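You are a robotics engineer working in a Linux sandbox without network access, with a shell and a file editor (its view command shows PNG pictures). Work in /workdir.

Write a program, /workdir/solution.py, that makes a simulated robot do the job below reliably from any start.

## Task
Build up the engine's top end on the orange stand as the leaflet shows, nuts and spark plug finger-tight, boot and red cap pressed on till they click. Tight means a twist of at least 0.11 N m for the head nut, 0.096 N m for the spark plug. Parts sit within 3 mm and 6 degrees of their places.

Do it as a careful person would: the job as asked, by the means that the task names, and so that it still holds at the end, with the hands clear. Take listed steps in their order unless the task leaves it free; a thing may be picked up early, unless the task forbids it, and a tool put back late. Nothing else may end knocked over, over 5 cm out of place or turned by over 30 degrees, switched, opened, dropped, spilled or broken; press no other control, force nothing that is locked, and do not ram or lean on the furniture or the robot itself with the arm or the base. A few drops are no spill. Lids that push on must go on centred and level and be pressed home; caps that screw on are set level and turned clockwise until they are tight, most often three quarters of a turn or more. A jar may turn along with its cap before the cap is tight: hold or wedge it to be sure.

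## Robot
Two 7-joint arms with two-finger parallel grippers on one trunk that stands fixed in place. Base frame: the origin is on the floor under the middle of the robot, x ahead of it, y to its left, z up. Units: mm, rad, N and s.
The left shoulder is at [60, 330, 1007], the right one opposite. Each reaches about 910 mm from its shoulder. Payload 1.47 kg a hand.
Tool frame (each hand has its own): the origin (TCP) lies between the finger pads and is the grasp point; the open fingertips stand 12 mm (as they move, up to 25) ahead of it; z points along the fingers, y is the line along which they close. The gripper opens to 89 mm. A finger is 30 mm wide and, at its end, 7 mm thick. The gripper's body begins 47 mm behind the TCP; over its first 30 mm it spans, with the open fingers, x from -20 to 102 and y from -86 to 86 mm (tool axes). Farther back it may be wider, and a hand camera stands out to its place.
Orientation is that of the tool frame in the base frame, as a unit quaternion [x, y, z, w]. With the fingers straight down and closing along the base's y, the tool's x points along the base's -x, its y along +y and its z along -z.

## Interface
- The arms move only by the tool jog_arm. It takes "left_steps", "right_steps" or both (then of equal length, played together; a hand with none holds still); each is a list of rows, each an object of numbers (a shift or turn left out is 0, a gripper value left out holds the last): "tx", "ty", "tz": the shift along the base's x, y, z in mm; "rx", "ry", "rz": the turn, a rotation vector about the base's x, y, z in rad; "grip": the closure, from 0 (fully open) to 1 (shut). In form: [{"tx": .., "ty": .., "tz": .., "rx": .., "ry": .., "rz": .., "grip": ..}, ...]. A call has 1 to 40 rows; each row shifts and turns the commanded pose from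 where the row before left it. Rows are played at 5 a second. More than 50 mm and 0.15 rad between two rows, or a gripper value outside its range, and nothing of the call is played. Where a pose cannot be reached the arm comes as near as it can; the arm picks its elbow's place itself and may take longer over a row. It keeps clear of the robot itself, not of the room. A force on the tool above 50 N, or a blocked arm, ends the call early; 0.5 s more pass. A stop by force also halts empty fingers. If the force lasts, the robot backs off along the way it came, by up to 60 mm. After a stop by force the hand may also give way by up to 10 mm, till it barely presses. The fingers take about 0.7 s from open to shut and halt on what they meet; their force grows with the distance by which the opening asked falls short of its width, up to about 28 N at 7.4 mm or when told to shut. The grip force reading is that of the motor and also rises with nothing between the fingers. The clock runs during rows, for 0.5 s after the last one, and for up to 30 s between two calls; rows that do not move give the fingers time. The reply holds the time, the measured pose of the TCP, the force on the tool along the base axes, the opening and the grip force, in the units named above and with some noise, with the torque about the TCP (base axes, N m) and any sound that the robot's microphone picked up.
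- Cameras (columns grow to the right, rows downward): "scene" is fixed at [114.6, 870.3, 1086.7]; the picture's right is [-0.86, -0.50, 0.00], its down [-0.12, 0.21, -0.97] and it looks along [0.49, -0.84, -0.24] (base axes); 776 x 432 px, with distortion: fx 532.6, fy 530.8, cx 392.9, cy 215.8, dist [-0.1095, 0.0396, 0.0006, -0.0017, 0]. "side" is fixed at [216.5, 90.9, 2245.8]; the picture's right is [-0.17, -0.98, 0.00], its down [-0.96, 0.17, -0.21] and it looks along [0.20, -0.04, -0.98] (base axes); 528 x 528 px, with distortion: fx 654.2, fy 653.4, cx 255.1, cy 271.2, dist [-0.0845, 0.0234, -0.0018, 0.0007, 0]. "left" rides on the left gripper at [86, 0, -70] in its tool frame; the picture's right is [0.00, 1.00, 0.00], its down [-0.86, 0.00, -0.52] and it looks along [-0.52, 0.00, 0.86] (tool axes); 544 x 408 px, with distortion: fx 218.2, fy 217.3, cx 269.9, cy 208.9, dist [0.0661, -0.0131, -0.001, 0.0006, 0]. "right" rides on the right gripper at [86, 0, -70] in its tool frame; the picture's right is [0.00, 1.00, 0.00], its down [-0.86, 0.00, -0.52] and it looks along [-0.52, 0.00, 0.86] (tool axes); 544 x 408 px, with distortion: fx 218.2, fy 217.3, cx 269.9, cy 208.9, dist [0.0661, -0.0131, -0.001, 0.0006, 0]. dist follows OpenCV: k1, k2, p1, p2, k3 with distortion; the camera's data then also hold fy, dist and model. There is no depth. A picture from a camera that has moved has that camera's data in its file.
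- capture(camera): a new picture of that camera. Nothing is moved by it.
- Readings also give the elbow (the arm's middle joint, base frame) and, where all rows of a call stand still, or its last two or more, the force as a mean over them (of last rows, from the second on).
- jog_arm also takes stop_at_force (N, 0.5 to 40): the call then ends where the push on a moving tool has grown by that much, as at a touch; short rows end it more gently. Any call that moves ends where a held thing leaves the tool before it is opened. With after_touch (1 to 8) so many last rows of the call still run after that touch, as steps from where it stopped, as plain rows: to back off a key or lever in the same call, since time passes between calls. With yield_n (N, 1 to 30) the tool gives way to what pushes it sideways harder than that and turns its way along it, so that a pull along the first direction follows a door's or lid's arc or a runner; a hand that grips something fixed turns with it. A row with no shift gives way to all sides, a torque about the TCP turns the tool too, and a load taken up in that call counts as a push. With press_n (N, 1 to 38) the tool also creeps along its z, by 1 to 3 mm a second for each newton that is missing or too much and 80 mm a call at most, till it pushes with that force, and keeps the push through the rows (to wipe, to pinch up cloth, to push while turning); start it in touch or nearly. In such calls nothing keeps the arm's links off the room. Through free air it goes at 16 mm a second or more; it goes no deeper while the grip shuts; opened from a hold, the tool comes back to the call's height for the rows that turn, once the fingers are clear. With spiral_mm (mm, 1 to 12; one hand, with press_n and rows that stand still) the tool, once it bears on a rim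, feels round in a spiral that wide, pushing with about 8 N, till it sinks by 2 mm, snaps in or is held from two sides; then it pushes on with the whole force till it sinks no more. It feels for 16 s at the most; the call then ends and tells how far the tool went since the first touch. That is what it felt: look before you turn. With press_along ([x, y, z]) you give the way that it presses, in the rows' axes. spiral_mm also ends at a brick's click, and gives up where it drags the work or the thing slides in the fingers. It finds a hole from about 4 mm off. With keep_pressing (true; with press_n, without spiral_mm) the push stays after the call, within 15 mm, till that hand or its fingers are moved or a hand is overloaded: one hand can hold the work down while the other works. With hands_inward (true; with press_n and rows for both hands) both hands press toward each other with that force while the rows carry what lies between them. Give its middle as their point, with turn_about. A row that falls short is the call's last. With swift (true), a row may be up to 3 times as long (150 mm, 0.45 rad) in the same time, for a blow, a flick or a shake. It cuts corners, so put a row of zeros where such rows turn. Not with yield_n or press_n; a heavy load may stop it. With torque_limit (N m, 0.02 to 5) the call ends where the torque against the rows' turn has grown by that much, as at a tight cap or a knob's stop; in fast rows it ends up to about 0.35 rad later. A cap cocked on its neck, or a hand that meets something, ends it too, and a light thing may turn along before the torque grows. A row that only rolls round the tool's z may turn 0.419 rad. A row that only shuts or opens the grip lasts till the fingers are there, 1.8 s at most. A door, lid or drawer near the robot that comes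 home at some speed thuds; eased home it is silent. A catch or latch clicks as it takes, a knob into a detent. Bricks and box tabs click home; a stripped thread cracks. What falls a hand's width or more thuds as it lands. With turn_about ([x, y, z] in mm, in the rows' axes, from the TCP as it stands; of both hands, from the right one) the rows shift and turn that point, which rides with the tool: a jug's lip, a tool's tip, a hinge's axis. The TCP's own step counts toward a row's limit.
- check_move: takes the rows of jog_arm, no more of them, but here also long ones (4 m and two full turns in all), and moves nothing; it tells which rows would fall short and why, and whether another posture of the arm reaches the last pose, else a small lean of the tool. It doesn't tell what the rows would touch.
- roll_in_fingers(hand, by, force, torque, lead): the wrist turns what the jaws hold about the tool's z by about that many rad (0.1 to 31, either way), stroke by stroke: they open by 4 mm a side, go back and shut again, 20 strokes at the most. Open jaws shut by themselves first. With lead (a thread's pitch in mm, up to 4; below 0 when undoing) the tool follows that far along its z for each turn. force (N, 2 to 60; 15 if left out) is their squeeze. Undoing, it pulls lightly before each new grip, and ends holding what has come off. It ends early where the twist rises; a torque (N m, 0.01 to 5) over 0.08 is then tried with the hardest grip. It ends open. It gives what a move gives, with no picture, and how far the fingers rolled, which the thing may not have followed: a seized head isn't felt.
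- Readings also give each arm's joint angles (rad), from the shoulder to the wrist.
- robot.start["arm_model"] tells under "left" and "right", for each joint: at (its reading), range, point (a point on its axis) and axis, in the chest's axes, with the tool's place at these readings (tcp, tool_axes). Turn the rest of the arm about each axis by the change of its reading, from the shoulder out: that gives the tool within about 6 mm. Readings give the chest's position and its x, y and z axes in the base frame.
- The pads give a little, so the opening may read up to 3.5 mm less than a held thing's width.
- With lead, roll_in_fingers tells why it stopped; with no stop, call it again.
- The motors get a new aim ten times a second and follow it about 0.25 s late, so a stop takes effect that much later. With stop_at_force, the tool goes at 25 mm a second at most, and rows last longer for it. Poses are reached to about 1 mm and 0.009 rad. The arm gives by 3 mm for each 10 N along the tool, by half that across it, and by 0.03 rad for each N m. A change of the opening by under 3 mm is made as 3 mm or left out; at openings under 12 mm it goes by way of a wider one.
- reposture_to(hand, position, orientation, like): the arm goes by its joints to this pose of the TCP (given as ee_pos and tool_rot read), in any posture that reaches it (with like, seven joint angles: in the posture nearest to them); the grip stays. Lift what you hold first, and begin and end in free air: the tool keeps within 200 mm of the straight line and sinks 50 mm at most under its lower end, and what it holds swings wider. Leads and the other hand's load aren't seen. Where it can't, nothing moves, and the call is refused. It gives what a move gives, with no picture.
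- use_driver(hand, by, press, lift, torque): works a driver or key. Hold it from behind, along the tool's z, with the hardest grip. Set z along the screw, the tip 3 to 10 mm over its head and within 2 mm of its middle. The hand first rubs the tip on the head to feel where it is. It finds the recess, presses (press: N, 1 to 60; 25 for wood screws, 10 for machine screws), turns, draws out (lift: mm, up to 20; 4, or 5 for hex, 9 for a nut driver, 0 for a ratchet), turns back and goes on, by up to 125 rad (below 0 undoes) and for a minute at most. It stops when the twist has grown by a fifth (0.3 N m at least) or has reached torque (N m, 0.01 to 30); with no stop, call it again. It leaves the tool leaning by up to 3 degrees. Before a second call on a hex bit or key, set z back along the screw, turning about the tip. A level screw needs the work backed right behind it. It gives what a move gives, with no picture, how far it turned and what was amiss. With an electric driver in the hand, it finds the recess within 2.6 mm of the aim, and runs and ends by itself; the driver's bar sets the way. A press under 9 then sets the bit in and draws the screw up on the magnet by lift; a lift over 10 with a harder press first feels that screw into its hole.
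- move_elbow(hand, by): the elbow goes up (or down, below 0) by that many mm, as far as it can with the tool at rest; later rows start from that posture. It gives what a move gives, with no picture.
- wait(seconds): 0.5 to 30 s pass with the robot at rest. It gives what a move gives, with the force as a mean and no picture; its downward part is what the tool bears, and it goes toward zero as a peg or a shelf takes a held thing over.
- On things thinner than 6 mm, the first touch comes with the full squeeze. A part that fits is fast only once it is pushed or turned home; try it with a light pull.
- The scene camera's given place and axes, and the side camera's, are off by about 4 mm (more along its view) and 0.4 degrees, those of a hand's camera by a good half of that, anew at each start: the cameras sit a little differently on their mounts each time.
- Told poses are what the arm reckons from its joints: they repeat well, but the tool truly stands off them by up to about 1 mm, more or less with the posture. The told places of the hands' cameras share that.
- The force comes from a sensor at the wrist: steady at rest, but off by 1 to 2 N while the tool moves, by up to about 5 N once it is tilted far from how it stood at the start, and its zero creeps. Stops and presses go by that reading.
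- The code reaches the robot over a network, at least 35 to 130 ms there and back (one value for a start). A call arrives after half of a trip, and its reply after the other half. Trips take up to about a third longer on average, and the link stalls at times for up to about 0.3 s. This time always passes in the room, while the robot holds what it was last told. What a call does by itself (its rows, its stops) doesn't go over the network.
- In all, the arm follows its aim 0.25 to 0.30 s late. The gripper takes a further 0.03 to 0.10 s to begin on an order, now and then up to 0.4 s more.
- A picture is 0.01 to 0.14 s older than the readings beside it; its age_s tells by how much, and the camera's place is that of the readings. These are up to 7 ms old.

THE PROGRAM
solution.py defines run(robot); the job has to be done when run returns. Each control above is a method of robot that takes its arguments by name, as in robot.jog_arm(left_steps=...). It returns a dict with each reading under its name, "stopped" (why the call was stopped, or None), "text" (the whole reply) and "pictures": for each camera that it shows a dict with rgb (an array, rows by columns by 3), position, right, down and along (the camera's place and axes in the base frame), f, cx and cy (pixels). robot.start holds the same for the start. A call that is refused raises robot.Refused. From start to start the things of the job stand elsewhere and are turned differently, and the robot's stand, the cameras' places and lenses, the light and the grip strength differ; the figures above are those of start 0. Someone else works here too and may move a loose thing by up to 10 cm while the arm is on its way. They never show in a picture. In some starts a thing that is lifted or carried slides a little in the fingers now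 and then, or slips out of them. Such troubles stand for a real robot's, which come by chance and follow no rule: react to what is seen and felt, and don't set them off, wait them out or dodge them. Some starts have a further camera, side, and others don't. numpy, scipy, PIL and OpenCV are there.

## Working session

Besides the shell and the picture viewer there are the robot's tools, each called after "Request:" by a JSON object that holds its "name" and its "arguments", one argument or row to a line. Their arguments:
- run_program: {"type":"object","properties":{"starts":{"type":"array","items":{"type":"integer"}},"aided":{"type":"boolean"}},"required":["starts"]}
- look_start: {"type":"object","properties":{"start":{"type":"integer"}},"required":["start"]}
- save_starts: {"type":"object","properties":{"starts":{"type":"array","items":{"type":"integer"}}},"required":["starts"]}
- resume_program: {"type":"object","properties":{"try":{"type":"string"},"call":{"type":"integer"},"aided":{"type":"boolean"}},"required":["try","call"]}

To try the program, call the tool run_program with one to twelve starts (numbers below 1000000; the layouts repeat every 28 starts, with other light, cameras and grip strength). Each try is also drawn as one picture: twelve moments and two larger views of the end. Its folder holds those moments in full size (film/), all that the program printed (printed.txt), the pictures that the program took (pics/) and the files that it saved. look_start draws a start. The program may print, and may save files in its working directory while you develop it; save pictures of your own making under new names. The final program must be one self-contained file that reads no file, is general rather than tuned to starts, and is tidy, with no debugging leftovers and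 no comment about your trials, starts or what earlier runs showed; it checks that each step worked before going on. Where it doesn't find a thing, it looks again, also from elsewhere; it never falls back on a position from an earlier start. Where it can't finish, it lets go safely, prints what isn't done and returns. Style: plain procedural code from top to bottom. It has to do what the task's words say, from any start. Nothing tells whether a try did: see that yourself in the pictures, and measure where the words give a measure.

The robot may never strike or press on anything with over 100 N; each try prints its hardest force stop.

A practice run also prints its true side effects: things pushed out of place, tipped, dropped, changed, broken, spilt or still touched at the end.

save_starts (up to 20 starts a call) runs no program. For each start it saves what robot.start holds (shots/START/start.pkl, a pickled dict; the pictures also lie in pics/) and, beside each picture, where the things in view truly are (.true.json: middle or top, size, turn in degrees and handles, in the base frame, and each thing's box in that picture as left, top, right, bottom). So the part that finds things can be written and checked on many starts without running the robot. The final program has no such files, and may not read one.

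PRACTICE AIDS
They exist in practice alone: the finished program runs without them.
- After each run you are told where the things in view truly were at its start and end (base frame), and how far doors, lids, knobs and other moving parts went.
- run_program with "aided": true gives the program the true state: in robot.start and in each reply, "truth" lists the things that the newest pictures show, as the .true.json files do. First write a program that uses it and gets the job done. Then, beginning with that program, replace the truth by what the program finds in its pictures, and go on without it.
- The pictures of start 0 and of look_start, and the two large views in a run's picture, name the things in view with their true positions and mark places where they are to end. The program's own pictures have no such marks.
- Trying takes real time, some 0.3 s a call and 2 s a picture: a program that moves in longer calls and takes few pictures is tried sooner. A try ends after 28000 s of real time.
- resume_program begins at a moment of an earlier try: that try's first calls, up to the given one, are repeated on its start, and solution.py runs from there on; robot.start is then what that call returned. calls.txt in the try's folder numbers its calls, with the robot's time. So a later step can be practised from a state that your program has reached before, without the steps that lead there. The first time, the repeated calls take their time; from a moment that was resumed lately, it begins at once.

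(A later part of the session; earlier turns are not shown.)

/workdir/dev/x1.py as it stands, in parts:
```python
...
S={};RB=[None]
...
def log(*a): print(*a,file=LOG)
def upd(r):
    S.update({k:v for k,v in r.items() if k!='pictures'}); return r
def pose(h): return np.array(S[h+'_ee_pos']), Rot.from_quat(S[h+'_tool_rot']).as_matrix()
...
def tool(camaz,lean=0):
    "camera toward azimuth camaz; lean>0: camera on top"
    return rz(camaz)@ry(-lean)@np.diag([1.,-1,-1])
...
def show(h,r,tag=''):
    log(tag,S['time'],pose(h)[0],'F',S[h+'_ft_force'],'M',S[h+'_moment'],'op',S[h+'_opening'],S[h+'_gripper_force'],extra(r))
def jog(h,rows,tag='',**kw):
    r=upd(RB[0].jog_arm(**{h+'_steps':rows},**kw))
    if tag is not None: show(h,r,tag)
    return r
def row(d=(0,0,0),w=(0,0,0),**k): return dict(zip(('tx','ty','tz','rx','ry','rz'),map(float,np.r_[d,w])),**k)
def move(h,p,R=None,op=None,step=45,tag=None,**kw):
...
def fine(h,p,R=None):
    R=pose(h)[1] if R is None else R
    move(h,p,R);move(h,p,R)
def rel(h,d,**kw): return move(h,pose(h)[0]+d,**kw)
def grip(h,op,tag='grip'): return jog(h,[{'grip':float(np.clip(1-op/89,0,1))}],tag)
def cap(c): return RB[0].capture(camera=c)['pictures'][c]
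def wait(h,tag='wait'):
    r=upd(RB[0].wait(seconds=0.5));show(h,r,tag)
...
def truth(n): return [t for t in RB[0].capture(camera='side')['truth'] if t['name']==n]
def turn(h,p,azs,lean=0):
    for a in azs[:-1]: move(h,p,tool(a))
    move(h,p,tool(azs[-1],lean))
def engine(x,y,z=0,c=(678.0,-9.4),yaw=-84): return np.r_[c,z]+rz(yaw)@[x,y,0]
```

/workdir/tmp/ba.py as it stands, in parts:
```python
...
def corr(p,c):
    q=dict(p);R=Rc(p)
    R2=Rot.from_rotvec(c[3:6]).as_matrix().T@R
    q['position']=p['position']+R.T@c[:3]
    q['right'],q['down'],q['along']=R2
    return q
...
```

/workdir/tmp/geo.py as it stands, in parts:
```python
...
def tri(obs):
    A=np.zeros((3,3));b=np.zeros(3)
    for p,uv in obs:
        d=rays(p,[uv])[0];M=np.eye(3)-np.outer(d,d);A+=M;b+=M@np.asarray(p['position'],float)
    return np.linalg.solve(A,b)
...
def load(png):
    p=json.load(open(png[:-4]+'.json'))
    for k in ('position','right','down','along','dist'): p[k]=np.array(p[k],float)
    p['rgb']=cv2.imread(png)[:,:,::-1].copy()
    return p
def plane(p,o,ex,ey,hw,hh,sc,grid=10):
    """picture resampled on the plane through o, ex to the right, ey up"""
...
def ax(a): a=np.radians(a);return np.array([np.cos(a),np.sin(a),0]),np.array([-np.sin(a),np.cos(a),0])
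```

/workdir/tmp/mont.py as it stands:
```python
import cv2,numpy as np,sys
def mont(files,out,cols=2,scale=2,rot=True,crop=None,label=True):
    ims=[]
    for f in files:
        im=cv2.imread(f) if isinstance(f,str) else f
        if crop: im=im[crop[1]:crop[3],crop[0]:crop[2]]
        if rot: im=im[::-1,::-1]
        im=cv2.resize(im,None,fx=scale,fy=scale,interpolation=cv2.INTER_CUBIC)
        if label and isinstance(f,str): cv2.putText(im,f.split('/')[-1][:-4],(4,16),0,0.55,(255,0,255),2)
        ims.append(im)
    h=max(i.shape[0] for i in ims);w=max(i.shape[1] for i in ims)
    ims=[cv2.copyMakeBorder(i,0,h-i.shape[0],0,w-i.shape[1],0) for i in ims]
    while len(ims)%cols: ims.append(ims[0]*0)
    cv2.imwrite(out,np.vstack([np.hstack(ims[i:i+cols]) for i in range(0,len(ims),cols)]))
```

View /workdir/tmp/a.png

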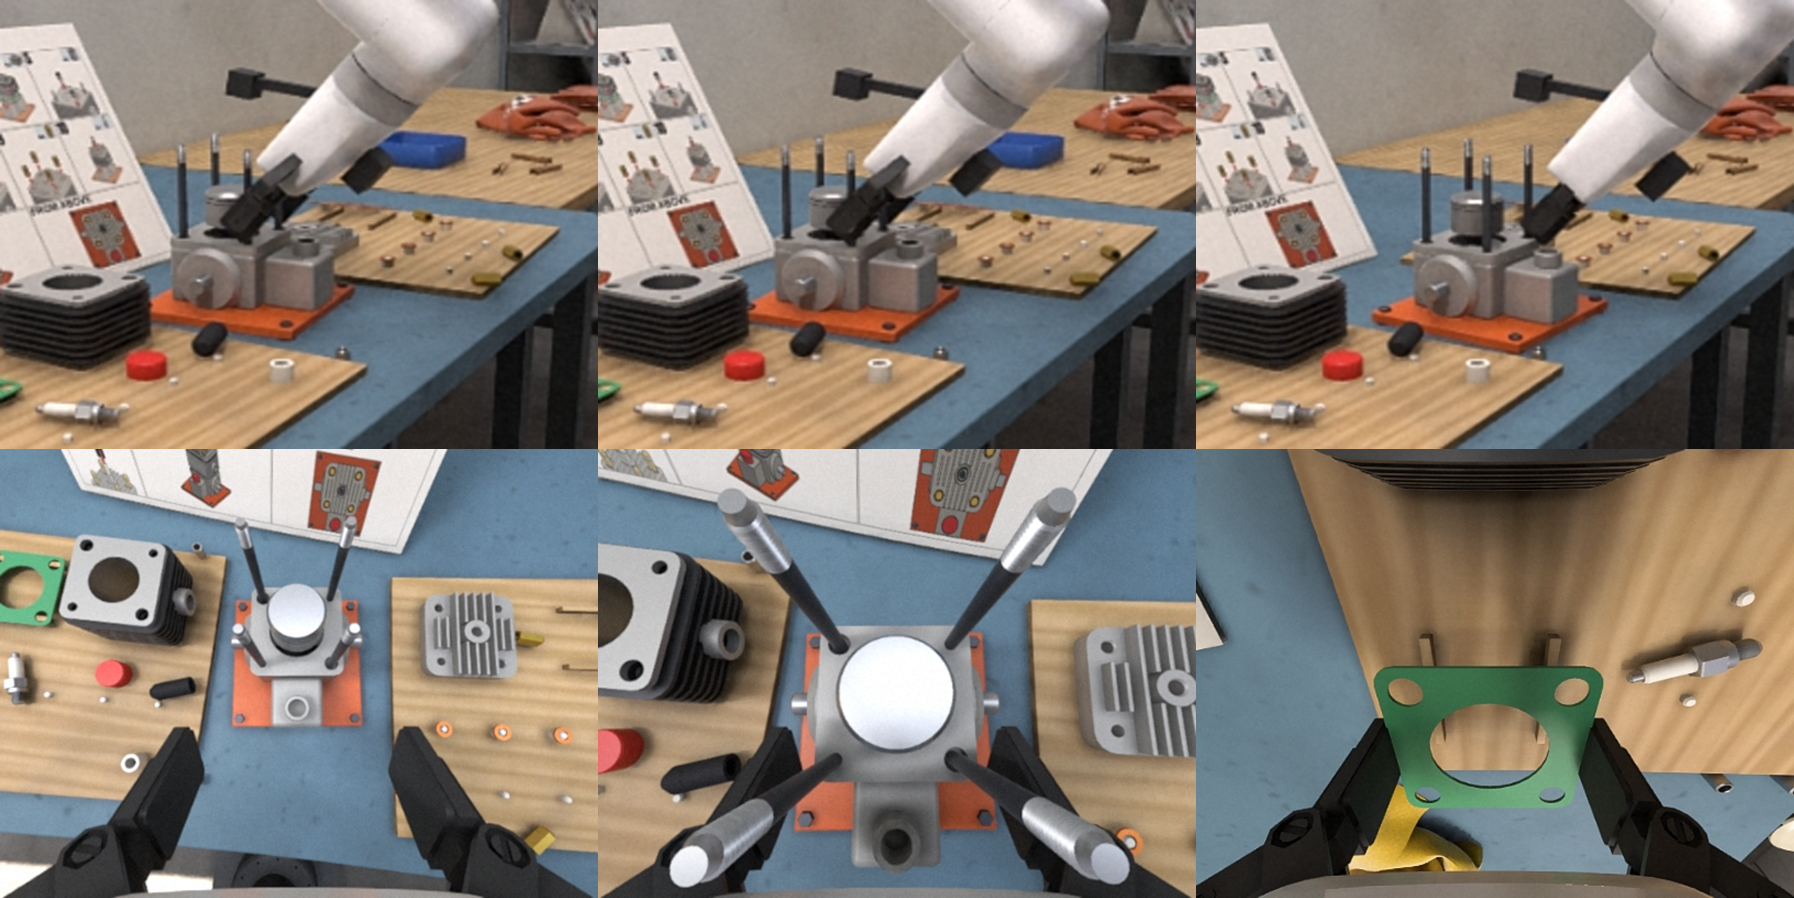

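```bash
cd /workdir/tmp; cat > m3.py <<'E'
from ba import *
from mont import mont
C=pickle.load(open('cal.pkl','rb'))
def L(r,n): return corr(load(f'/workdir/runs/{r}_start0/pics/{n:03d}_left.png'),C[0,'left'])
def un(x,y,k): return (543-((x-979*(k%2)+.5)/1.8-.5),407-((y-734*(k//2)+.5)/1.8-.5))
a,b,c=L('004',25),L('004',29),L('004',32)
print('cap',tri([(a,un(761,472,0)),(b,un(1406,317,1)),(c,un(411,1207,2))]))
print('plug tip',tri([(a,un(490,447,0)),(b,un(1207,303,1)),(c,un(160,1186,2))]),'end',tri([(a,un(537,592,0)),(b,un(1207,395,1)),(c,un(143,1333,2))]))
print('socket',tri([(b,un(1492,503,1)),(L('004',36),un(1159,1411,3))]))
print('pin',tri([(a,un(749,558,0)),(b,un(1389,377,1)),(c,un(386,1291,2))]))
ims=[plane(c,[610,312,757],*ax(-90),40,40,7,5),plane(c,[628,128,758],*ax(-90),40,40,7,5),plane(c,[640,185,764],*ax(-90),40,40,7,5),plane(b,[535,150,761],*ax(-90),40,40,7,5)]
r=load('/workdir/runs/004_start0/pics/043_right.png')
ims+=[plane(r,[653,-388,755.5],*ax(-125),40,40,7,5),plane(r,[611,-359,759],*ax(-90),40,40,7,5)]
mont(ims,'a.png',3,1,rot=False)
import json,collections
for s in range(28):
    seen={}
    for f in glob.glob(f'../shots/{s}/pics/*.true.json'):
        for t in json.load(open(f))['things']: seen[(t['name'],tuple(t['centre']))]=t
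    o=[(t['name'][:6],[int(v) for v in t['centre']],t['tilt']) for t in seen.values() if (t['name']=='hollow dowel' and t['tilt']) or (t['name']=='head nut' and t['tilt']!=90) or (t['name']=='copper washer' and (t['tilt'] or t['centre'][2]!=758))]
    if o: print(s,o)
E
python3 m3.py
```

```text
cap [624.24769306 193.49415768 764.74357605]
plug tip [637.12813024 301.59434483 758.68384122] end [583.60178724 284.74160164 756.68831902]
socket [531.95259641 151.62520553 762.16347902]
pin [595.12297169 201.865209   752.3281124 ]
5 [('head n', [761, -25, 753], 59)]
7 [('head n', [800, -232, 751], 120)]
8 [('hollow', [633, 285, 746], 90)]
11 [('hollow', [688, 511, 746], 90)]
12 [('head n', [435, -74, 751], 122)]
14 [('head n', [730, -291, 751], 118)]
18 [('hollow', [649, 460, 746], 90), ('copper', [615, -323, 759], 7)]
19 [('hollow', [536, 554, 746], 90), ('hollow', [572, 552, 746], 90)]
20 [('head n', [432, -209, 752], 68)]
21 [('hollow', [422, 122, 746], 90), ('hollow', [372, 276, 746], 90)]
24 [('hollow', [381, 210, 746], 90)]
27 [('copper', [655, -312, 758], 1)]
```

View /workdir/tmp/a.png

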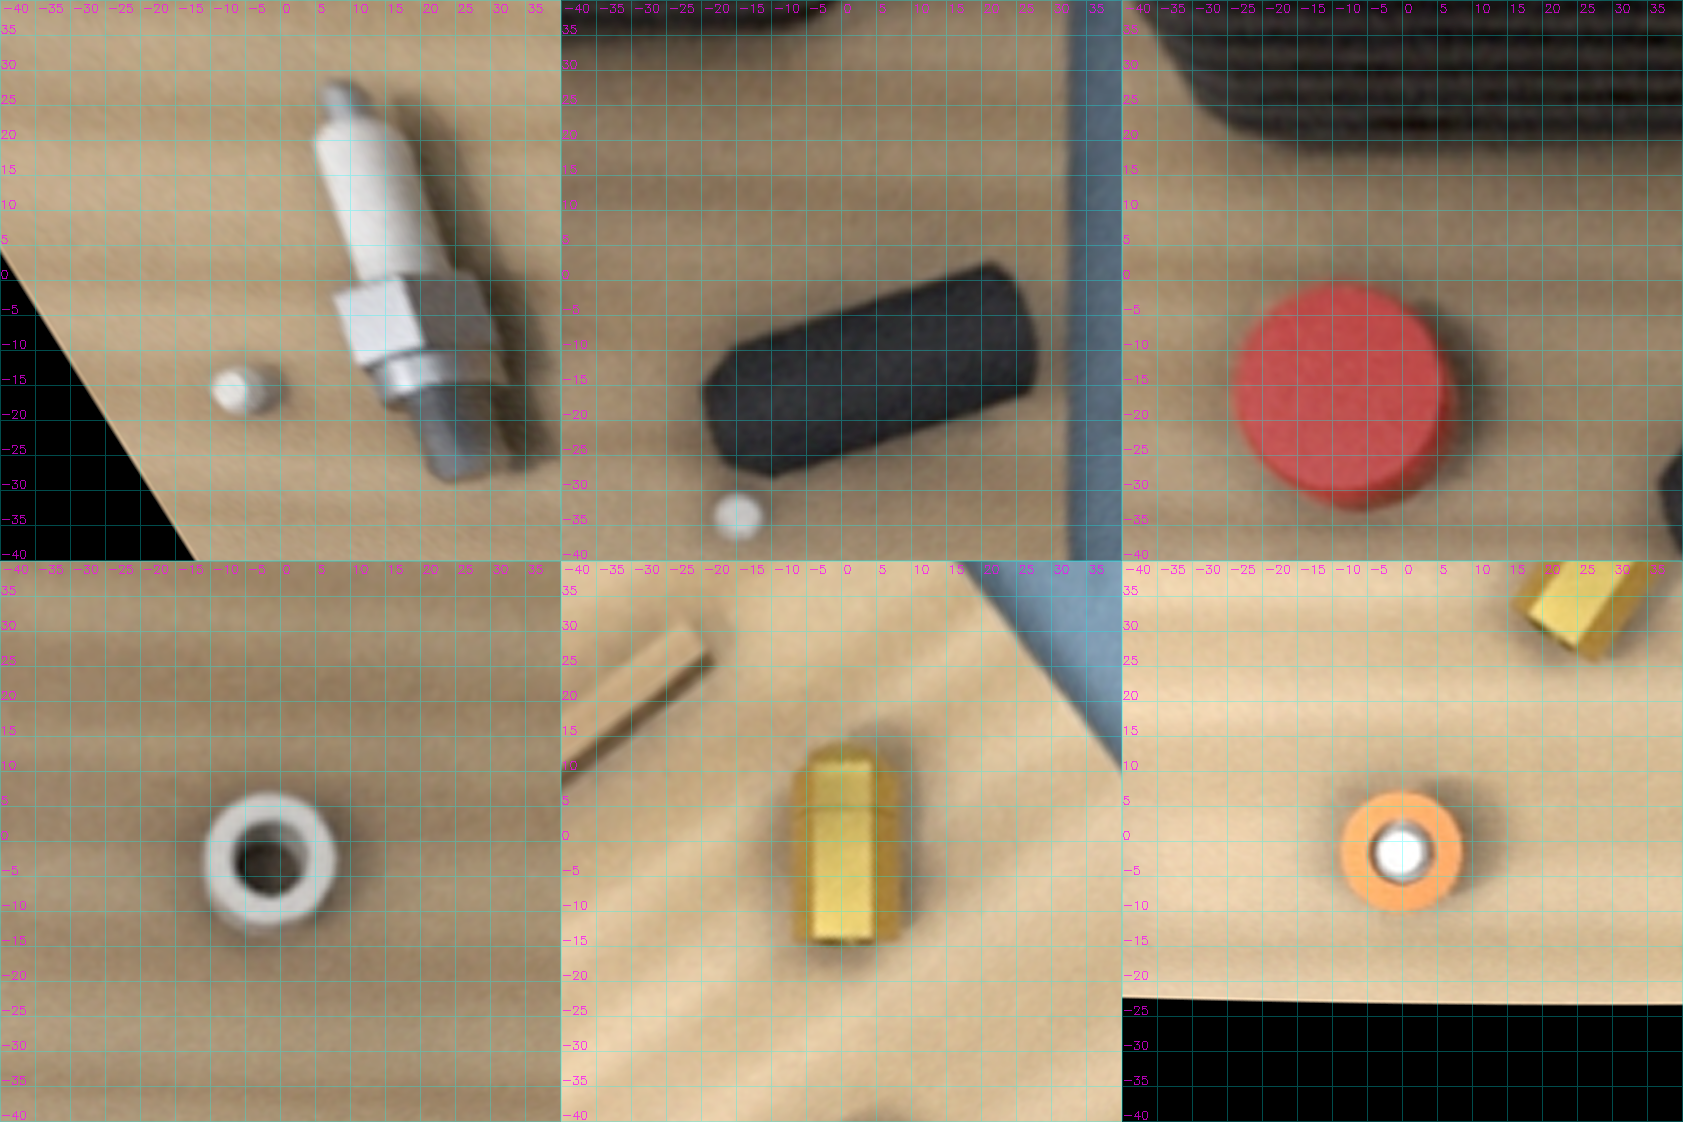

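```bash
cd /workdir; ls; ls dev tmp runs; cat dev/x1.py; cat tmp/geo.py; cat tmp/mont.py
```

```text
dev
pics
runs
shots
solution.py
start0
tmp
dev:
x0.py
x1.py

runs:
003_start1
004_start0
005_start0
006_start0
006_start23
006_start3
006_start5
006_start6
006_start8
007_start0
007_start28
007_start56

tmp:
a.png
b.png
ba.py
cal.pkl
f1.py
geo.py
m1.py
m2.py
m3.py
mont.py
sc.png
side0.png
side12.png
side24.png
tab.py
import numpy as np, cv2, pickle, os, time
from scipy.spatial.transform import Rotation as Rot
np.set_printoptions(precision=2,suppress=True,linewidth=200)
S={};RB=[None]
LOG=open('log.txt','a',buffering=1)
def log(*a): print(*a,file=LOG)
def upd(r):
    S.update({k:v for k,v in r.items() if k!='pictures'}); return r
def pose(h): return np.array(S[h+'_ee_pos']), Rot.from_quat(S[h+'_tool_rot']).as_matrix()
def rz(a): return Rot.from_euler('z',a,degrees=True).as_matrix()
def ry(a): return Rot.from_euler('y',a,degrees=True).as_matrix()
DOWN=np.diag([-1.,1,-1])
def tool(camaz,lean=0):
    "camera toward azimuth camaz; lean>0: camera on top"
    return rz(camaz)@ry(-lean)@np.diag([1.,-1,-1])
def extra(r):
    return ' | '.join(l for l in r['text'].split('\n') if not l.startswith(('left_','right_','time','chest','left joints','right joints')))
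def show(h,r,tag=''):
    log(tag,S['time'],pose(h)[0],'F',S[h+'_ft_force'],'M',S[h+'_moment'],'op',S[h+'_opening'],S[h+'_gripper_force'],extra(r))
def jog(h,rows,tag='',**kw):
    r=upd(RB[0].jog_arm(**{h+'_steps':rows},**kw))
    if tag is not None: show(h,r,tag)
    return r
def row(d=(0,0,0),w=(0,0,0),**k): return dict(zip(('tx','ty','tz','rx','ry','rz'),map(float,np.r_[d,w])),**k)
def move(h,p,R=None,op=None,step=45,tag=None,**kw):
    p0,R0=pose(h)
    if R is None: R=R0
    if p is None: p=p0
    d=np.array(p,float)-p0; w=Rot.from_matrix(R@R0.T).as_rotvec()
    n=int(min(40,max(1,np.ceil(np.linalg.norm(d)/step),np.ceil(np.linalg.norm(w)/0.14))))
    rw=row(d/n,w/n)
    if op is not None: rw['grip']=float(np.clip(1-op/89,0,1))
    r=jog(h,[rw]*n,tag,**kw)
    e=pose(h)[0]-p
    if np.linalg.norm(e)>3 and tag is None: show(h,r,f'SHORT {e} {S[h+"_joint angles"]}')
    return r
def fine(h,p,R=None):
    R=pose(h)[1] if R is None else R
    move(h,p,R);move(h,p,R)
def rel(h,d,**kw): return move(h,pose(h)[0]+d,**kw)
def grip(h,op,tag='grip'): return jog(h,[{'grip':float(np.clip(1-op/89,0,1))}],tag)
def cap(c): return RB[0].capture(camera=c)['pictures'][c]
def wait(h,tag='wait'):
    r=upd(RB[0].wait(seconds=0.5));show(h,r,tag)
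def tip(op): return 25-13*(op/89)**2
def truth(n): return [t for t in RB[0].capture(camera='side')['truth'] if t['name']==n]
def turn(h,p,azs,lean=0):
    for a in azs[:-1]: move(h,p,tool(a))
    move(h,p,tool(azs[-1],lean))
def engine(x,y,z=0,c=(678.0,-9.4),yaw=-84): return np.r_[c,z]+rz(yaw)@[x,y,0]
import numpy as np, cv2, pickle, json
def K(p): return np.array([[p['f'],0,p['cx']],[0,p['fy'],p['cy']],[0,0,1.]])
def Rc(p): return np.array([p['right'],p['down'],p['along']],float)
def rays(p,uv):
    n=cv2.undistortPoints(np.asarray(uv,float).reshape(-1,1,2),K(p),np.asarray(p['dist'],float)).reshape(-1,2)
    d=np.c_[n,np.ones(len(n))]@Rc(p)
    return d/np.linalg.norm(d,axis=1,keepdims=True)
def onz(p,uv,z):
    d=rays(p,uv); o=np.asarray(p['position'],float)
    return o+d*((z-o[2])/d[:,2])[:,None]
def proj(p,P):
    c=(np.asarray(P,float).reshape(-1,3)-p['position'])@Rc(p).T
    return cv2.projectPoints(c,np.zeros(3),np.zeros(3),K(p),np.asarray(p['dist'],float))[0].reshape(-1,2)
def tri(obs):
    A=np.zeros((3,3));b=np.zeros(3)
    for p,uv in obs:
        d=rays(p,[uv])[0];M=np.eye(3)-np.outer(d,d);A+=M;b+=M@np.asarray(p['position'],float)
    return np.linalg.solve(A,b)
def start(s): return pickle.load(open(f'/workdir/shots/{s}/start.pkl','rb'))
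def load(png):
    p=json.load(open(png[:-4]+'.json'))
    for k in ('position','right','down','along','dist'): p[k]=np.array(p[k],float)
    p['rgb']=cv2.imread(png)[:,:,::-1].copy()
    return p
def plane(p,o,ex,ey,hw,hh,sc,grid=10):
    """picture resampled on the plane through o, ex to the right, ey up"""
    u=np.arange(-hw*sc,hw*sc+1)/sc;v=np.arange(hh*sc,-hh*sc-1,-1)/sc
    U,V=np.meshgrid(u,v);P=np.array(o)+U[...,None]*np.array(ex)+V[...,None]*np.array(ey)
    uv=proj(p,P.reshape(-1,3)).reshape(*U.shape,2).astype(np.float32)
    im=cv2.remap(p['rgb'][:,:,::-1],uv[...,0],uv[...,1],cv2.INTER_CUBIC)
    im=(255*(im/255.)**0.8).astype(np.uint8)
    if grid:
        o2=im.copy()
        for k in range(-(hw//grid)*grid,hw+1,grid):
            x=int((k+hw)*sc);cv2.line(o2,(x,0),(x,im.shape[0]),(255,255,0),1);cv2.putText(im,str(k),(x+2,12),0,.4,(255,0,255),1)
        for k in range(-(hh//grid)*grid,hh+1,grid):
            y=int((hh-k)*sc);cv2.line(o2,(0,y),(im.shape[1],y),(255,255,0),1);cv2.putText(im,str(k),(0,y-2),0,.4,(255,0,255),1)
        im=cv2.addWeighted(im,.7,o2,.3,0)
    return im
def ax(a): a=np.radians(a);return np.array([np.cos(a),np.sin(a),0]),np.array([-np.sin(a),np.cos(a),0])
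import cv2,numpy as np,sys
def mont(files,out,cols=2,scale=2,rot=True,crop=None,label=True):
    ims=[]
    for f in files:
        im=cv2.imread(f) if isinstance(f,str) else f
        if crop: im=im[crop[1]:crop[3],crop[0]:crop[2]]
        if rot: im=im[::-1,::-1]
        im=cv2.resize(im,None,fx=scale,fy=scale,interpolation=cv2.INTER_CUBIC)
        if label and isinstance(f,str): cv2.putText(im,f.split('/')[-1][:-4],(4,16),0,0.55,(255,0,255),2)
        ims.append(im)
    h=max(i.shape[0] for i in ims);w=max(i.shape[1] for i in ims)
    ims=[cv2.copyMakeBorder(i,0,h-i.shape[0],0,w-i.shape[1],0) for i in ims]
    while len(ims)%cols: ims.append(ims[0]*0)
    cv2.imwrite(out,np.vstack([np.hstack(ims[i:i+cols]) for i in range(0,len(ims),cols)]))
```

View /workdir/start0/pics/000_scene.png

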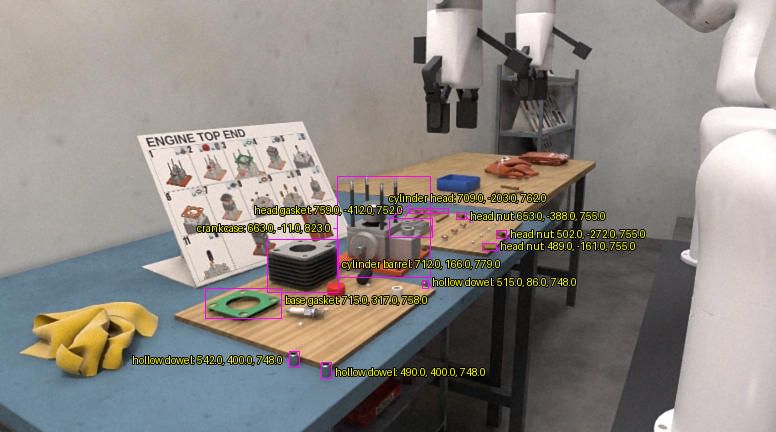

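```bash
cd /workdir; ls runs/006_start0/pics | head -80 | tr '\n' ' '; cat solution.py | sed -n 50,200p; cat tmp/tab.py; python tmp/tab.py | head -40
```

```text
000_left.json 000_left.png 000_right.json 000_right.png 000_scene.json 000_scene.png 000_side.json 000_side.png 003_left.json 003_left.png 006_left.json 006_left.png 008_left.json 008_left.png 010_left.json 010_left.png 013_left.json 013_left.png 016_left.json 016_left.png 018_left.json 018_left.png 021_left.json 021_left.png 023_left.json 023_left.png 025_left.json 025_left.png 028_left.json 028_left.png 030_left.json 030_left.png 034_right.json 034_right.png 036_right.json 036_right.png 038_right.json 038_right.png 041_right.json 041_right.png 044_right.json 044_right.png 046_right.json 046_right.png 048_right.json 048_right.png 050_right.json 050_right.png 052_right.json 052_right.png 055_right.json 055_right.png def engine(x,y,z=0,c=(678.0,-9.4),yaw=-84): return np.r_[c,z]+rz(yaw)@[x,y,0]
def run(robot):
    RB[0]=robot;upd(robot.start);k=int(os.getcwd().split('start')[-1])//28
    L,Rr='left','right'
    if k==0:
        move(Rr,[400,-350,1080])
        turn(L,[520,50,1000],[270,6],40)
        R=tool(6,40);p=engine(0,-32,842)
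        move(L,p-R[:,2]*110,R);cap(L);fine(L,p-R[:,2]*50,R);move(L,p,R,step=10,stop_at_force=8,tag='in');cap(L)
        grip(L,0);cap('scene')
        for i in range(4): rel(L,[-4,0,0],tag='drag')
        cap('scene')
        rel(L,[-70,0,0],step=6,tag='drag');cap('scene')
        for i in range(4): rel(L,[0,0,2],tag='lift')
        cap('scene');log(truth('crankcase'))
        rel(L,[0,0,-8],tag='down')
        grip(L,89);rel(L,-R[:,2]*120);cap(L)
    if k==1:
        move(Rr,[400,-350,1080])
        turn(L,[600,317,900],[270]);R=tool(270)
        fine(L,[715,317,790],R);cap(L)
        move(L,[715,317,757.7+12-5],R,step=5,stop_at_force=3,tag='gasket');cap(L)
        grip(L,83);grip(L,78);cap(L);rel(L,[0,0,40],tag='up');cap(L);grip(L,0);cap(L);cap('scene');log(truth('base gasket'))
        rel(L,[0,0,-39],step=10,tag='dn');grip(L,89);rel(L,[0,0,100])
        turn(L,[712,172,870],[0]);R=tool(0);fine(L,[712,172,835],R);cap(L);wait(L)
        move(L,[712,172,805],R,step=5,stop_at_force=4,tag='barrel');rel(L,[0,0,.7]);grip(L,0);cap(L);rel(L,[0,0,30],step=10);wait(L);cap(L);cap('scene')
        rel(L,[-100,0,0]);rel(L,[100,0,0]);wait(L);log(truth('cylinder barrel'))
        rel(L,[0,0,-35],step=5,stop_at_force=8,tag='dn');grip(L,89);rel(L,[0,0,100])
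    if k==2:
        move(L,[400,350,1080])
        # nut at 502,-272, yaw 45
        turn(Rr,[480,-270,900],[90,0]);cap(Rr)
        for a in (0,30,-30):
            turn(Rr,[500,-270,850],[a]);cap(Rr)
        log(robot.check_move(right_steps=[row((400,0,0))])['text'])
        r=robot.check_move(right_steps=[row((10,0,0)),row(w=(0,0,-5))]);log({k:v for k,v in r.items() if k!='truth'})
        r=robot.check_move(right_steps=[row((10,0,0))]);log({k:v for k,v in r.items() if k!='truth'})
        log('small steps');p0=pose(Rr)[0]
        for d in (0,0,.3,.3,.3,.3,-.3,-.3,-.3,-.3,1,-1,0,20,0,-20,0): jog(Rr,[row((d,0,0))],None);log(d,pose(Rr)[0]-p0,S['time'])
        for d in (.3,.3,.3,-.3,-.3,-.3): jog(Rr,[row((0,0,d))],None);log(d,pose(Rr)[0]-p0)
        for g in (80,60,40,20,10,0):
            grip(Rr,g,None);cap(Rr);op=S[Rr+'_opening']
            move(Rr,[520,-330,790],tool(0));move(Rr,[520,-330,750],step=2,stop_at_force=2);wait(Rr,f'touch {g}');rel(Rr,[0,0,40])
        p=[450,-300,1000]
        move(Rr,p)
        t=time.time();r=upd(robot.reposture_to(hand=Rr,position=p,orientation=list(Rot.from_matrix(tool(180,-30)).as_quat())));show(Rr,r,'repost');log(S['right_joint angles'],time.time()-t)
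import json,glob,collections
T={}
for s in range(28):
    seen={}
    for f in glob.glob(f'shots/{s}/pics/*.true.json'):
        for t in json.load(open(f))['things']:
            seen[(t['name'],tuple(t['centre']))]=t
    T[s]=list(seen.values())
names=collections.Counter(t['name'] for s in T for t in T[s])
print(names)
for n in ['crankcase','base gasket','cylinder barrel','head gasket','cylinder head']:
    print(n)
    for s in T:
        print('  ',s,[( [int(c) for c in t['centre']],int(t['yaw']),t['tilt'],[int(c) for c in t['foot_top_z']]) for t in T[s] if t['name']==n], [t['size'] for t in T[s] if t['name']==n] if s<3 else '')
Counter({'hollow dowel': 112, 'copper washer': 111, 'head nut': 85, 'crankcase': 28, 'base gasket': 28, 'cylinder barrel': 28, 'head gasket': 28, 'cylinder head': 28})
crankcase
   0 [([663, -11, 823], -84, 0, [740, 907])] [[150.0, 154.0, 167.0]]
   1 [([722, 20, 823], -93, 0, [740, 907])] [[150.0, 154.0, 167.0]]
   2 [([672, 81, 823], -79, 0, [740, 907])] [[150.0, 154.0, 167.0]]
   3 [([707, 79, 823], 169, 0, [740, 907])] 
   4 [([563, 126, 823], -180, 0, [740, 907])] 
   5 [([700, 93, 823], 94, 0, [740, 907])] 
   6 [([597, 112, 823], -88, 0, [740, 907])] 
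   7 [([663, 127, 823], -88, 0, [740, 907])] 
   8 [([581, 174, 823], -90, 0, [740, 907])] 
   9 [([651, 125, 823], 87, 0, [740, 907])] 
   10 [([673, 133, 823], 98, 0, [740, 907])] 
   11 [([716, 75, 823], -97, 0, [740, 907])] 
   12 [([642, 32, 823], -89, 0, [740, 907])] 
   13 [([592, 34, 823], -87, 0, [740, 907])] 
   14 [([625, 126, 823], -103, 0, [740, 907])] 
   15 [([559, 22, 823], -86, 0, [740, 907])] 
   16 [([604, 121, 823], -92, 0, [740, 907])] 
   17 [([683, 33, 823], -18, 0, [740, 907])] 
   18 [([669, 29, 823], -86, 0, [740, 907])] 
   19 [([717, 127, 823], -78, 0, [740, 907])] 
   20 [([667, 138, 823], -92, 0, [740, 907])] 
   21 [([619, 29, 823], -101, 0, [740, 907])] 
   22 [([681, 185, 823], -83, 0, [740, 907])] 
   23 [([760, 91, 823], -91, 0, [740, 907])] 
   24 [([505, 40, 823], 92, 0, [740, 907])] 
   25 [([624, 76, 823], -105, 0, [740, 907])] 
   26 [([706, 136, 823], 6, 0, [740, 907])] 
   27 [([686, 37, 823], 92, 0, [740, 907])] 
base gasket
   0 [([715, 317, 758], -90, 0, [757, 758])] [[86.0, 86.0, 2.0]]
   1 [([740, 363, 757], -16, 8, [749, 765])] [[86.0, 86.0, 2.0]]
   2 [([665, 417, 758], -90, 0, [757, 758])] [[86.0, 86.0, 2.0]]
   3 [([592, 500, 748], 78, 9, [740, 757])] 
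   4 [([615, 467, 758], -90, 0, [757, 758])] 
   5 [([815, 417, 758], -90, 0, [757, 758])] 
   6 [([531, 510, 755], -173, 6, [749, 762])] 
   7 [([715, 467, 758], -90, 0, [757, 758])] 
   8 [([615, 529, 758], -90, 0, [757, 758])] 
```

View /workdir/start0/pics/000_side.png

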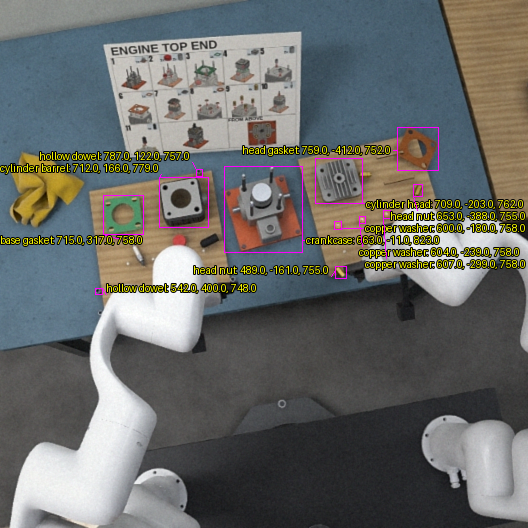

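```bash
cd /workdir; python - <<'E'
import json,glob
seen={}
for f in glob.glob('shots/0/pics/*.true.json'):
    for t in json.load(open(f))['things']:
        seen[(t['name'],tuple(t['centre']))]=t
for t in seen.values(): print(t['name'],t['centre'],t['yaw'],t['tilt'],t['foot_top_z'],t['size'])
E
cat dev/x1.py > solution.py; cat >> solution.py <<'E'
def q(R): return [float(v) for v in Rot.from_matrix(R).as_quat()]
def repost(h,p,R):
    r=upd(RB[0].reposture_to(hand=h,position=[float(v) for v in p],orientation=q(R)));show(h,r,'repost');log(S[h+'_joint angles'])
def run(robot):
    RB[0]=robot;upd(robot.start);k=int(os.getcwd().split('start')[-1])//28
    L,Rr='left','right'
    if k==0:
        move(Rr,[400,-350,1080])
        turn(L,[560,50,1000],[270,6],10)
        R=tool(6,10);p=engine(0,0,858)
        grip(L,62);fine(L,engine(0,0,945),R);cap(L);move(L,p,R,step=10,stop_at_force=8,tag='in');cap(L)
        grip(L,0);cap('scene')
        for i in range(4): rel(L,[-4,0,0],tag='drag')
        cap('scene')
        rel(L,[-100,0,0],step=6,tag='drag');cap('scene');wait(L)
        log(truth('crankcase'))
        rel(L,[0,0,0]);grip(L,62);wait(L);rel(L,[0,0,100]);cap(L)
    if k==1:
        move(Rr,[400,-350,1080])
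        turn(L,[624,193,900],[270]);R=tool(270);grip(L,45)
        fine(L,[624.2,193.5,810],R);move(L,[624.2,193.5,777],R,step=10,stop_at_force=5,tag='cap');grip(L,0);cap(L)
        rel(L,[0,0,180]);R=tool(276);move(L,engine(0,-73,960),R);fine(L,engine(0,-73,850),R);cap(L);wait(L)
        for i in range(8): 
            r=rel(L,[0,0,-3],tag='capdown')
        r=jog(L,[row()]*8,'press',press_n=25);cap(L);cap('scene')
        grip(L,45);rel(L,[0,0,130]);cap(L)
        for (x,y),st in (((542,400),(32,-32)),((515,86),(-32,32))):
            R=tool(270 if st[0]>0 else 330)
            move(L,[x,y,960],R);grip(L,30);fine(L,[x,y,800],R);move(L,[x,y,773],R,step=10,stop_at_force=5,tag='dowel');grip(L,0);cap(L)
            rel(L,[0,0,200]);R=tool(276) if st[0]>0 else tool(330,5)
            move(L,engine(*st,970),R);fine(L,engine(*st,943),R);cap(L)
            move(L,engine(*st,925),R,step=2,stop_at_force=3,tag='touch');cap(L)
            if S['stopped']: jog(L,[row()]*4,'spiral',press_n=5,spiral_mm=4)
            move(L,np.r_[pose(L)[0][:2],866],step=5,stop_at_force=6,tag='down');cap(L);grip(L,30);cap(L);rel(L,[0,0,120]);cap(L);cap('scene')
            log(truth('hollow dowel'))
    if k==2:
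        move(Rr,[400,-350,1080])
        turn(L,[712,172,900],[270,0]);R=tool(0);grip(L,8);fine(L,[712,172,850],R);cap(L);wait(L)
        move(L,[712,172,818],R,step=5,stop_at_force=4,tag='inbore');grip(L,89);cap(L);wait(L);rel(L,[0,0,30],step=10);wait(L);cap(L);cap('scene')
        log(truth('cylinder barrel'))
        rel(L,[-100,0,0]);rel(L,[100,0,0]);wait(L);log(truth('cylinder barrel'))
        rel(L,[0,0,-35],step=5,stop_at_force=6,tag='dn');grip(L,8);rel(L,[0,0,40])
        t=truth('cylinder barrel');log(t)
        R=tool(270);grip(L,45);p=np.array([712-32,172,850.]);fine(L,p,R);cap(L);wait(L)
        move(L,p+[0,0,-32],R,step=5,stop_at_force=4,tag='wall');grip(L,0);cap(L);wait(L);rel(L,[0,0,30],step=10);wait(L);cap(L);cap('scene')
        log(truth('cylinder barrel'))
        rel(L,[-100,0,0]);rel(L,[100,0,0]);wait(L);log(truth('cylinder barrel'))
        rel(L,[0,0,-35],step=5,stop_at_force=6,tag='dn');grip(L,45);rel(L,[0,0,60])
    if k==3:
        move(L,[400,300,1080])
        a=np.array([np.cos(np.radians(-45)),np.sin(np.radians(-45)),0])
        R=tool(135);p=np.array([502,-272,0.])-a*15
        move(Rr,p+[0,0,900],R);grip(Rr,35);fine(Rr,p+[0,0,800],R);cap(Rr)
        move(Rr,p+[0,0,775.5],R,step=5,stop_at_force=4,tag='nut');grip(Rr,0);cap(Rr);rel(Rr,[0,0,200]);cap(Rr)
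        # nut centre in right tool frame
        c=np.array([-15,0,20.])
        H=np.array([450,0,960.]);R=tool(90,45)
        move(Rr,H-R@c,R,tag='present');log(S['right_joint angles']);cap(Rr)
        d=-R[:,0];log('dome dir',d)
        RL=tool(270,45) if False else None
        z=-d;y=np.array([1.,0,0]);x=np.cross(y,z);RL=np.c_[x,y,z]
        if RL[2,0]<0: RL=RL@np.diag([-1.,-1,1])
        log(RL);grip(L,35)
        pl=H+d*(1.5+25)
        move(L,pl+d*100,RL,tag='L1');log(S['left_joint angles']);cap(L);cap('scene')
        fine(L,pl+d*30,RL);cap(L);cap(Rr);move(L,pl,RL,step=4,stop_at_force=4,tag='L2');cap(L);cap(Rr);cap('scene')
        grip(L,0);grip(Rr,35);cap(L);rel(Rr,-R[:,2]*100);cap(L);cap(Rr);move(Rr,[400,-300,1080],tool(135))
        R=tool(270);move(L,engine(-32,-32,1000),R,tag='over');fine(L,engine(-32,-32,952),R);cap(L);wait(L)
        move(L,engine(-32,-32,925),R,step=2,stop_at_force=3,tag='touch');cap(L);cap('scene')
        jog(L,[row()]*4,'spiral',press_n=5,spiral_mm=4);cap(L)
        for i in range(3):
            r=upd(robot.roll_in_fingers(hand=L,by=12,force=15,torque=0.13,lead=1.25));show(L,r,'roll');log(S['left_joint angles']);cap(L);log(truth('head nut'))
        cap('scene');rel(L,[0,0,60]);cap(L)
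E
```

```text
crankcase [663.0, -11.0, 823.0] -84.0 0 [740.0, 907.0] [150.0, 154.0, 167.0]
base gasket [715.0, 317.0, 758.0] -90.0 0 [757.0, 758.0] [86.0, 86.0, 2.0]
cylinder barrel [712.0, 166.0, 779.0] -90.0 0 [749.0, 809.0] [104.0, 92.0, 60.0]
hollow dowel [787.0, 122.0, 757.0] -152.0 0 [749.0, 765.0] [12.0, 12.0, 16.0]
hollow dowel [490.0, 400.0, 748.0] 176.0 0 [740.0, 756.0] [12.0, 12.0, 16.0]
hollow dowel [542.0, 400.0, 748.0] 127.0 0 [740.0, 756.0] [12.0, 12.0, 16.0]
hollow dowel [515.0, 86.0, 748.0] 27.0 0 [740.0, 756.0] [12.0, 12.0, 16.0]
head gasket [759.0, -412.0, 752.0] -36.0 12 [739.0, 765.0] [86.0, 86.0, 2.0]
cylinder head [709.0, -203.0, 762.0] -87.0 0 [749.0, 775.0] [94.0, 94.0, 26.0]
copper washer [600.0, -180.0, 758.0] -87.0 0 [757.0, 759.0] [17.0, 17.0, 2.0]
copper washer [604.0, -239.0, 758.0] -87.0 0 [757.0, 759.0] [17.0, 17.0, 2.0]
copper washer [607.0, -299.0, 758.0] -87.0 0 [757.0, 759.0] [17.0, 17.0, 2.0]
copper washer [611.0, -359.0, 758.0] -87.0 0 [757.0, 759.0] [17.0, 17.0, 2.0]
head nut [489.0, -161.0, 755.0] 118.0 90 [749.0, 762.0] [15.0, 13.0, 27.0]
head nut [653.0, -388.0, 755.0] 55.0 90 [749.0, 762.0] [15.0, 13.0, 27.0]
head nut [502.0, -272.0, 755.0] 45.0 90 [749.0, 762.0] [15.0, 13.0, 27.0]
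```

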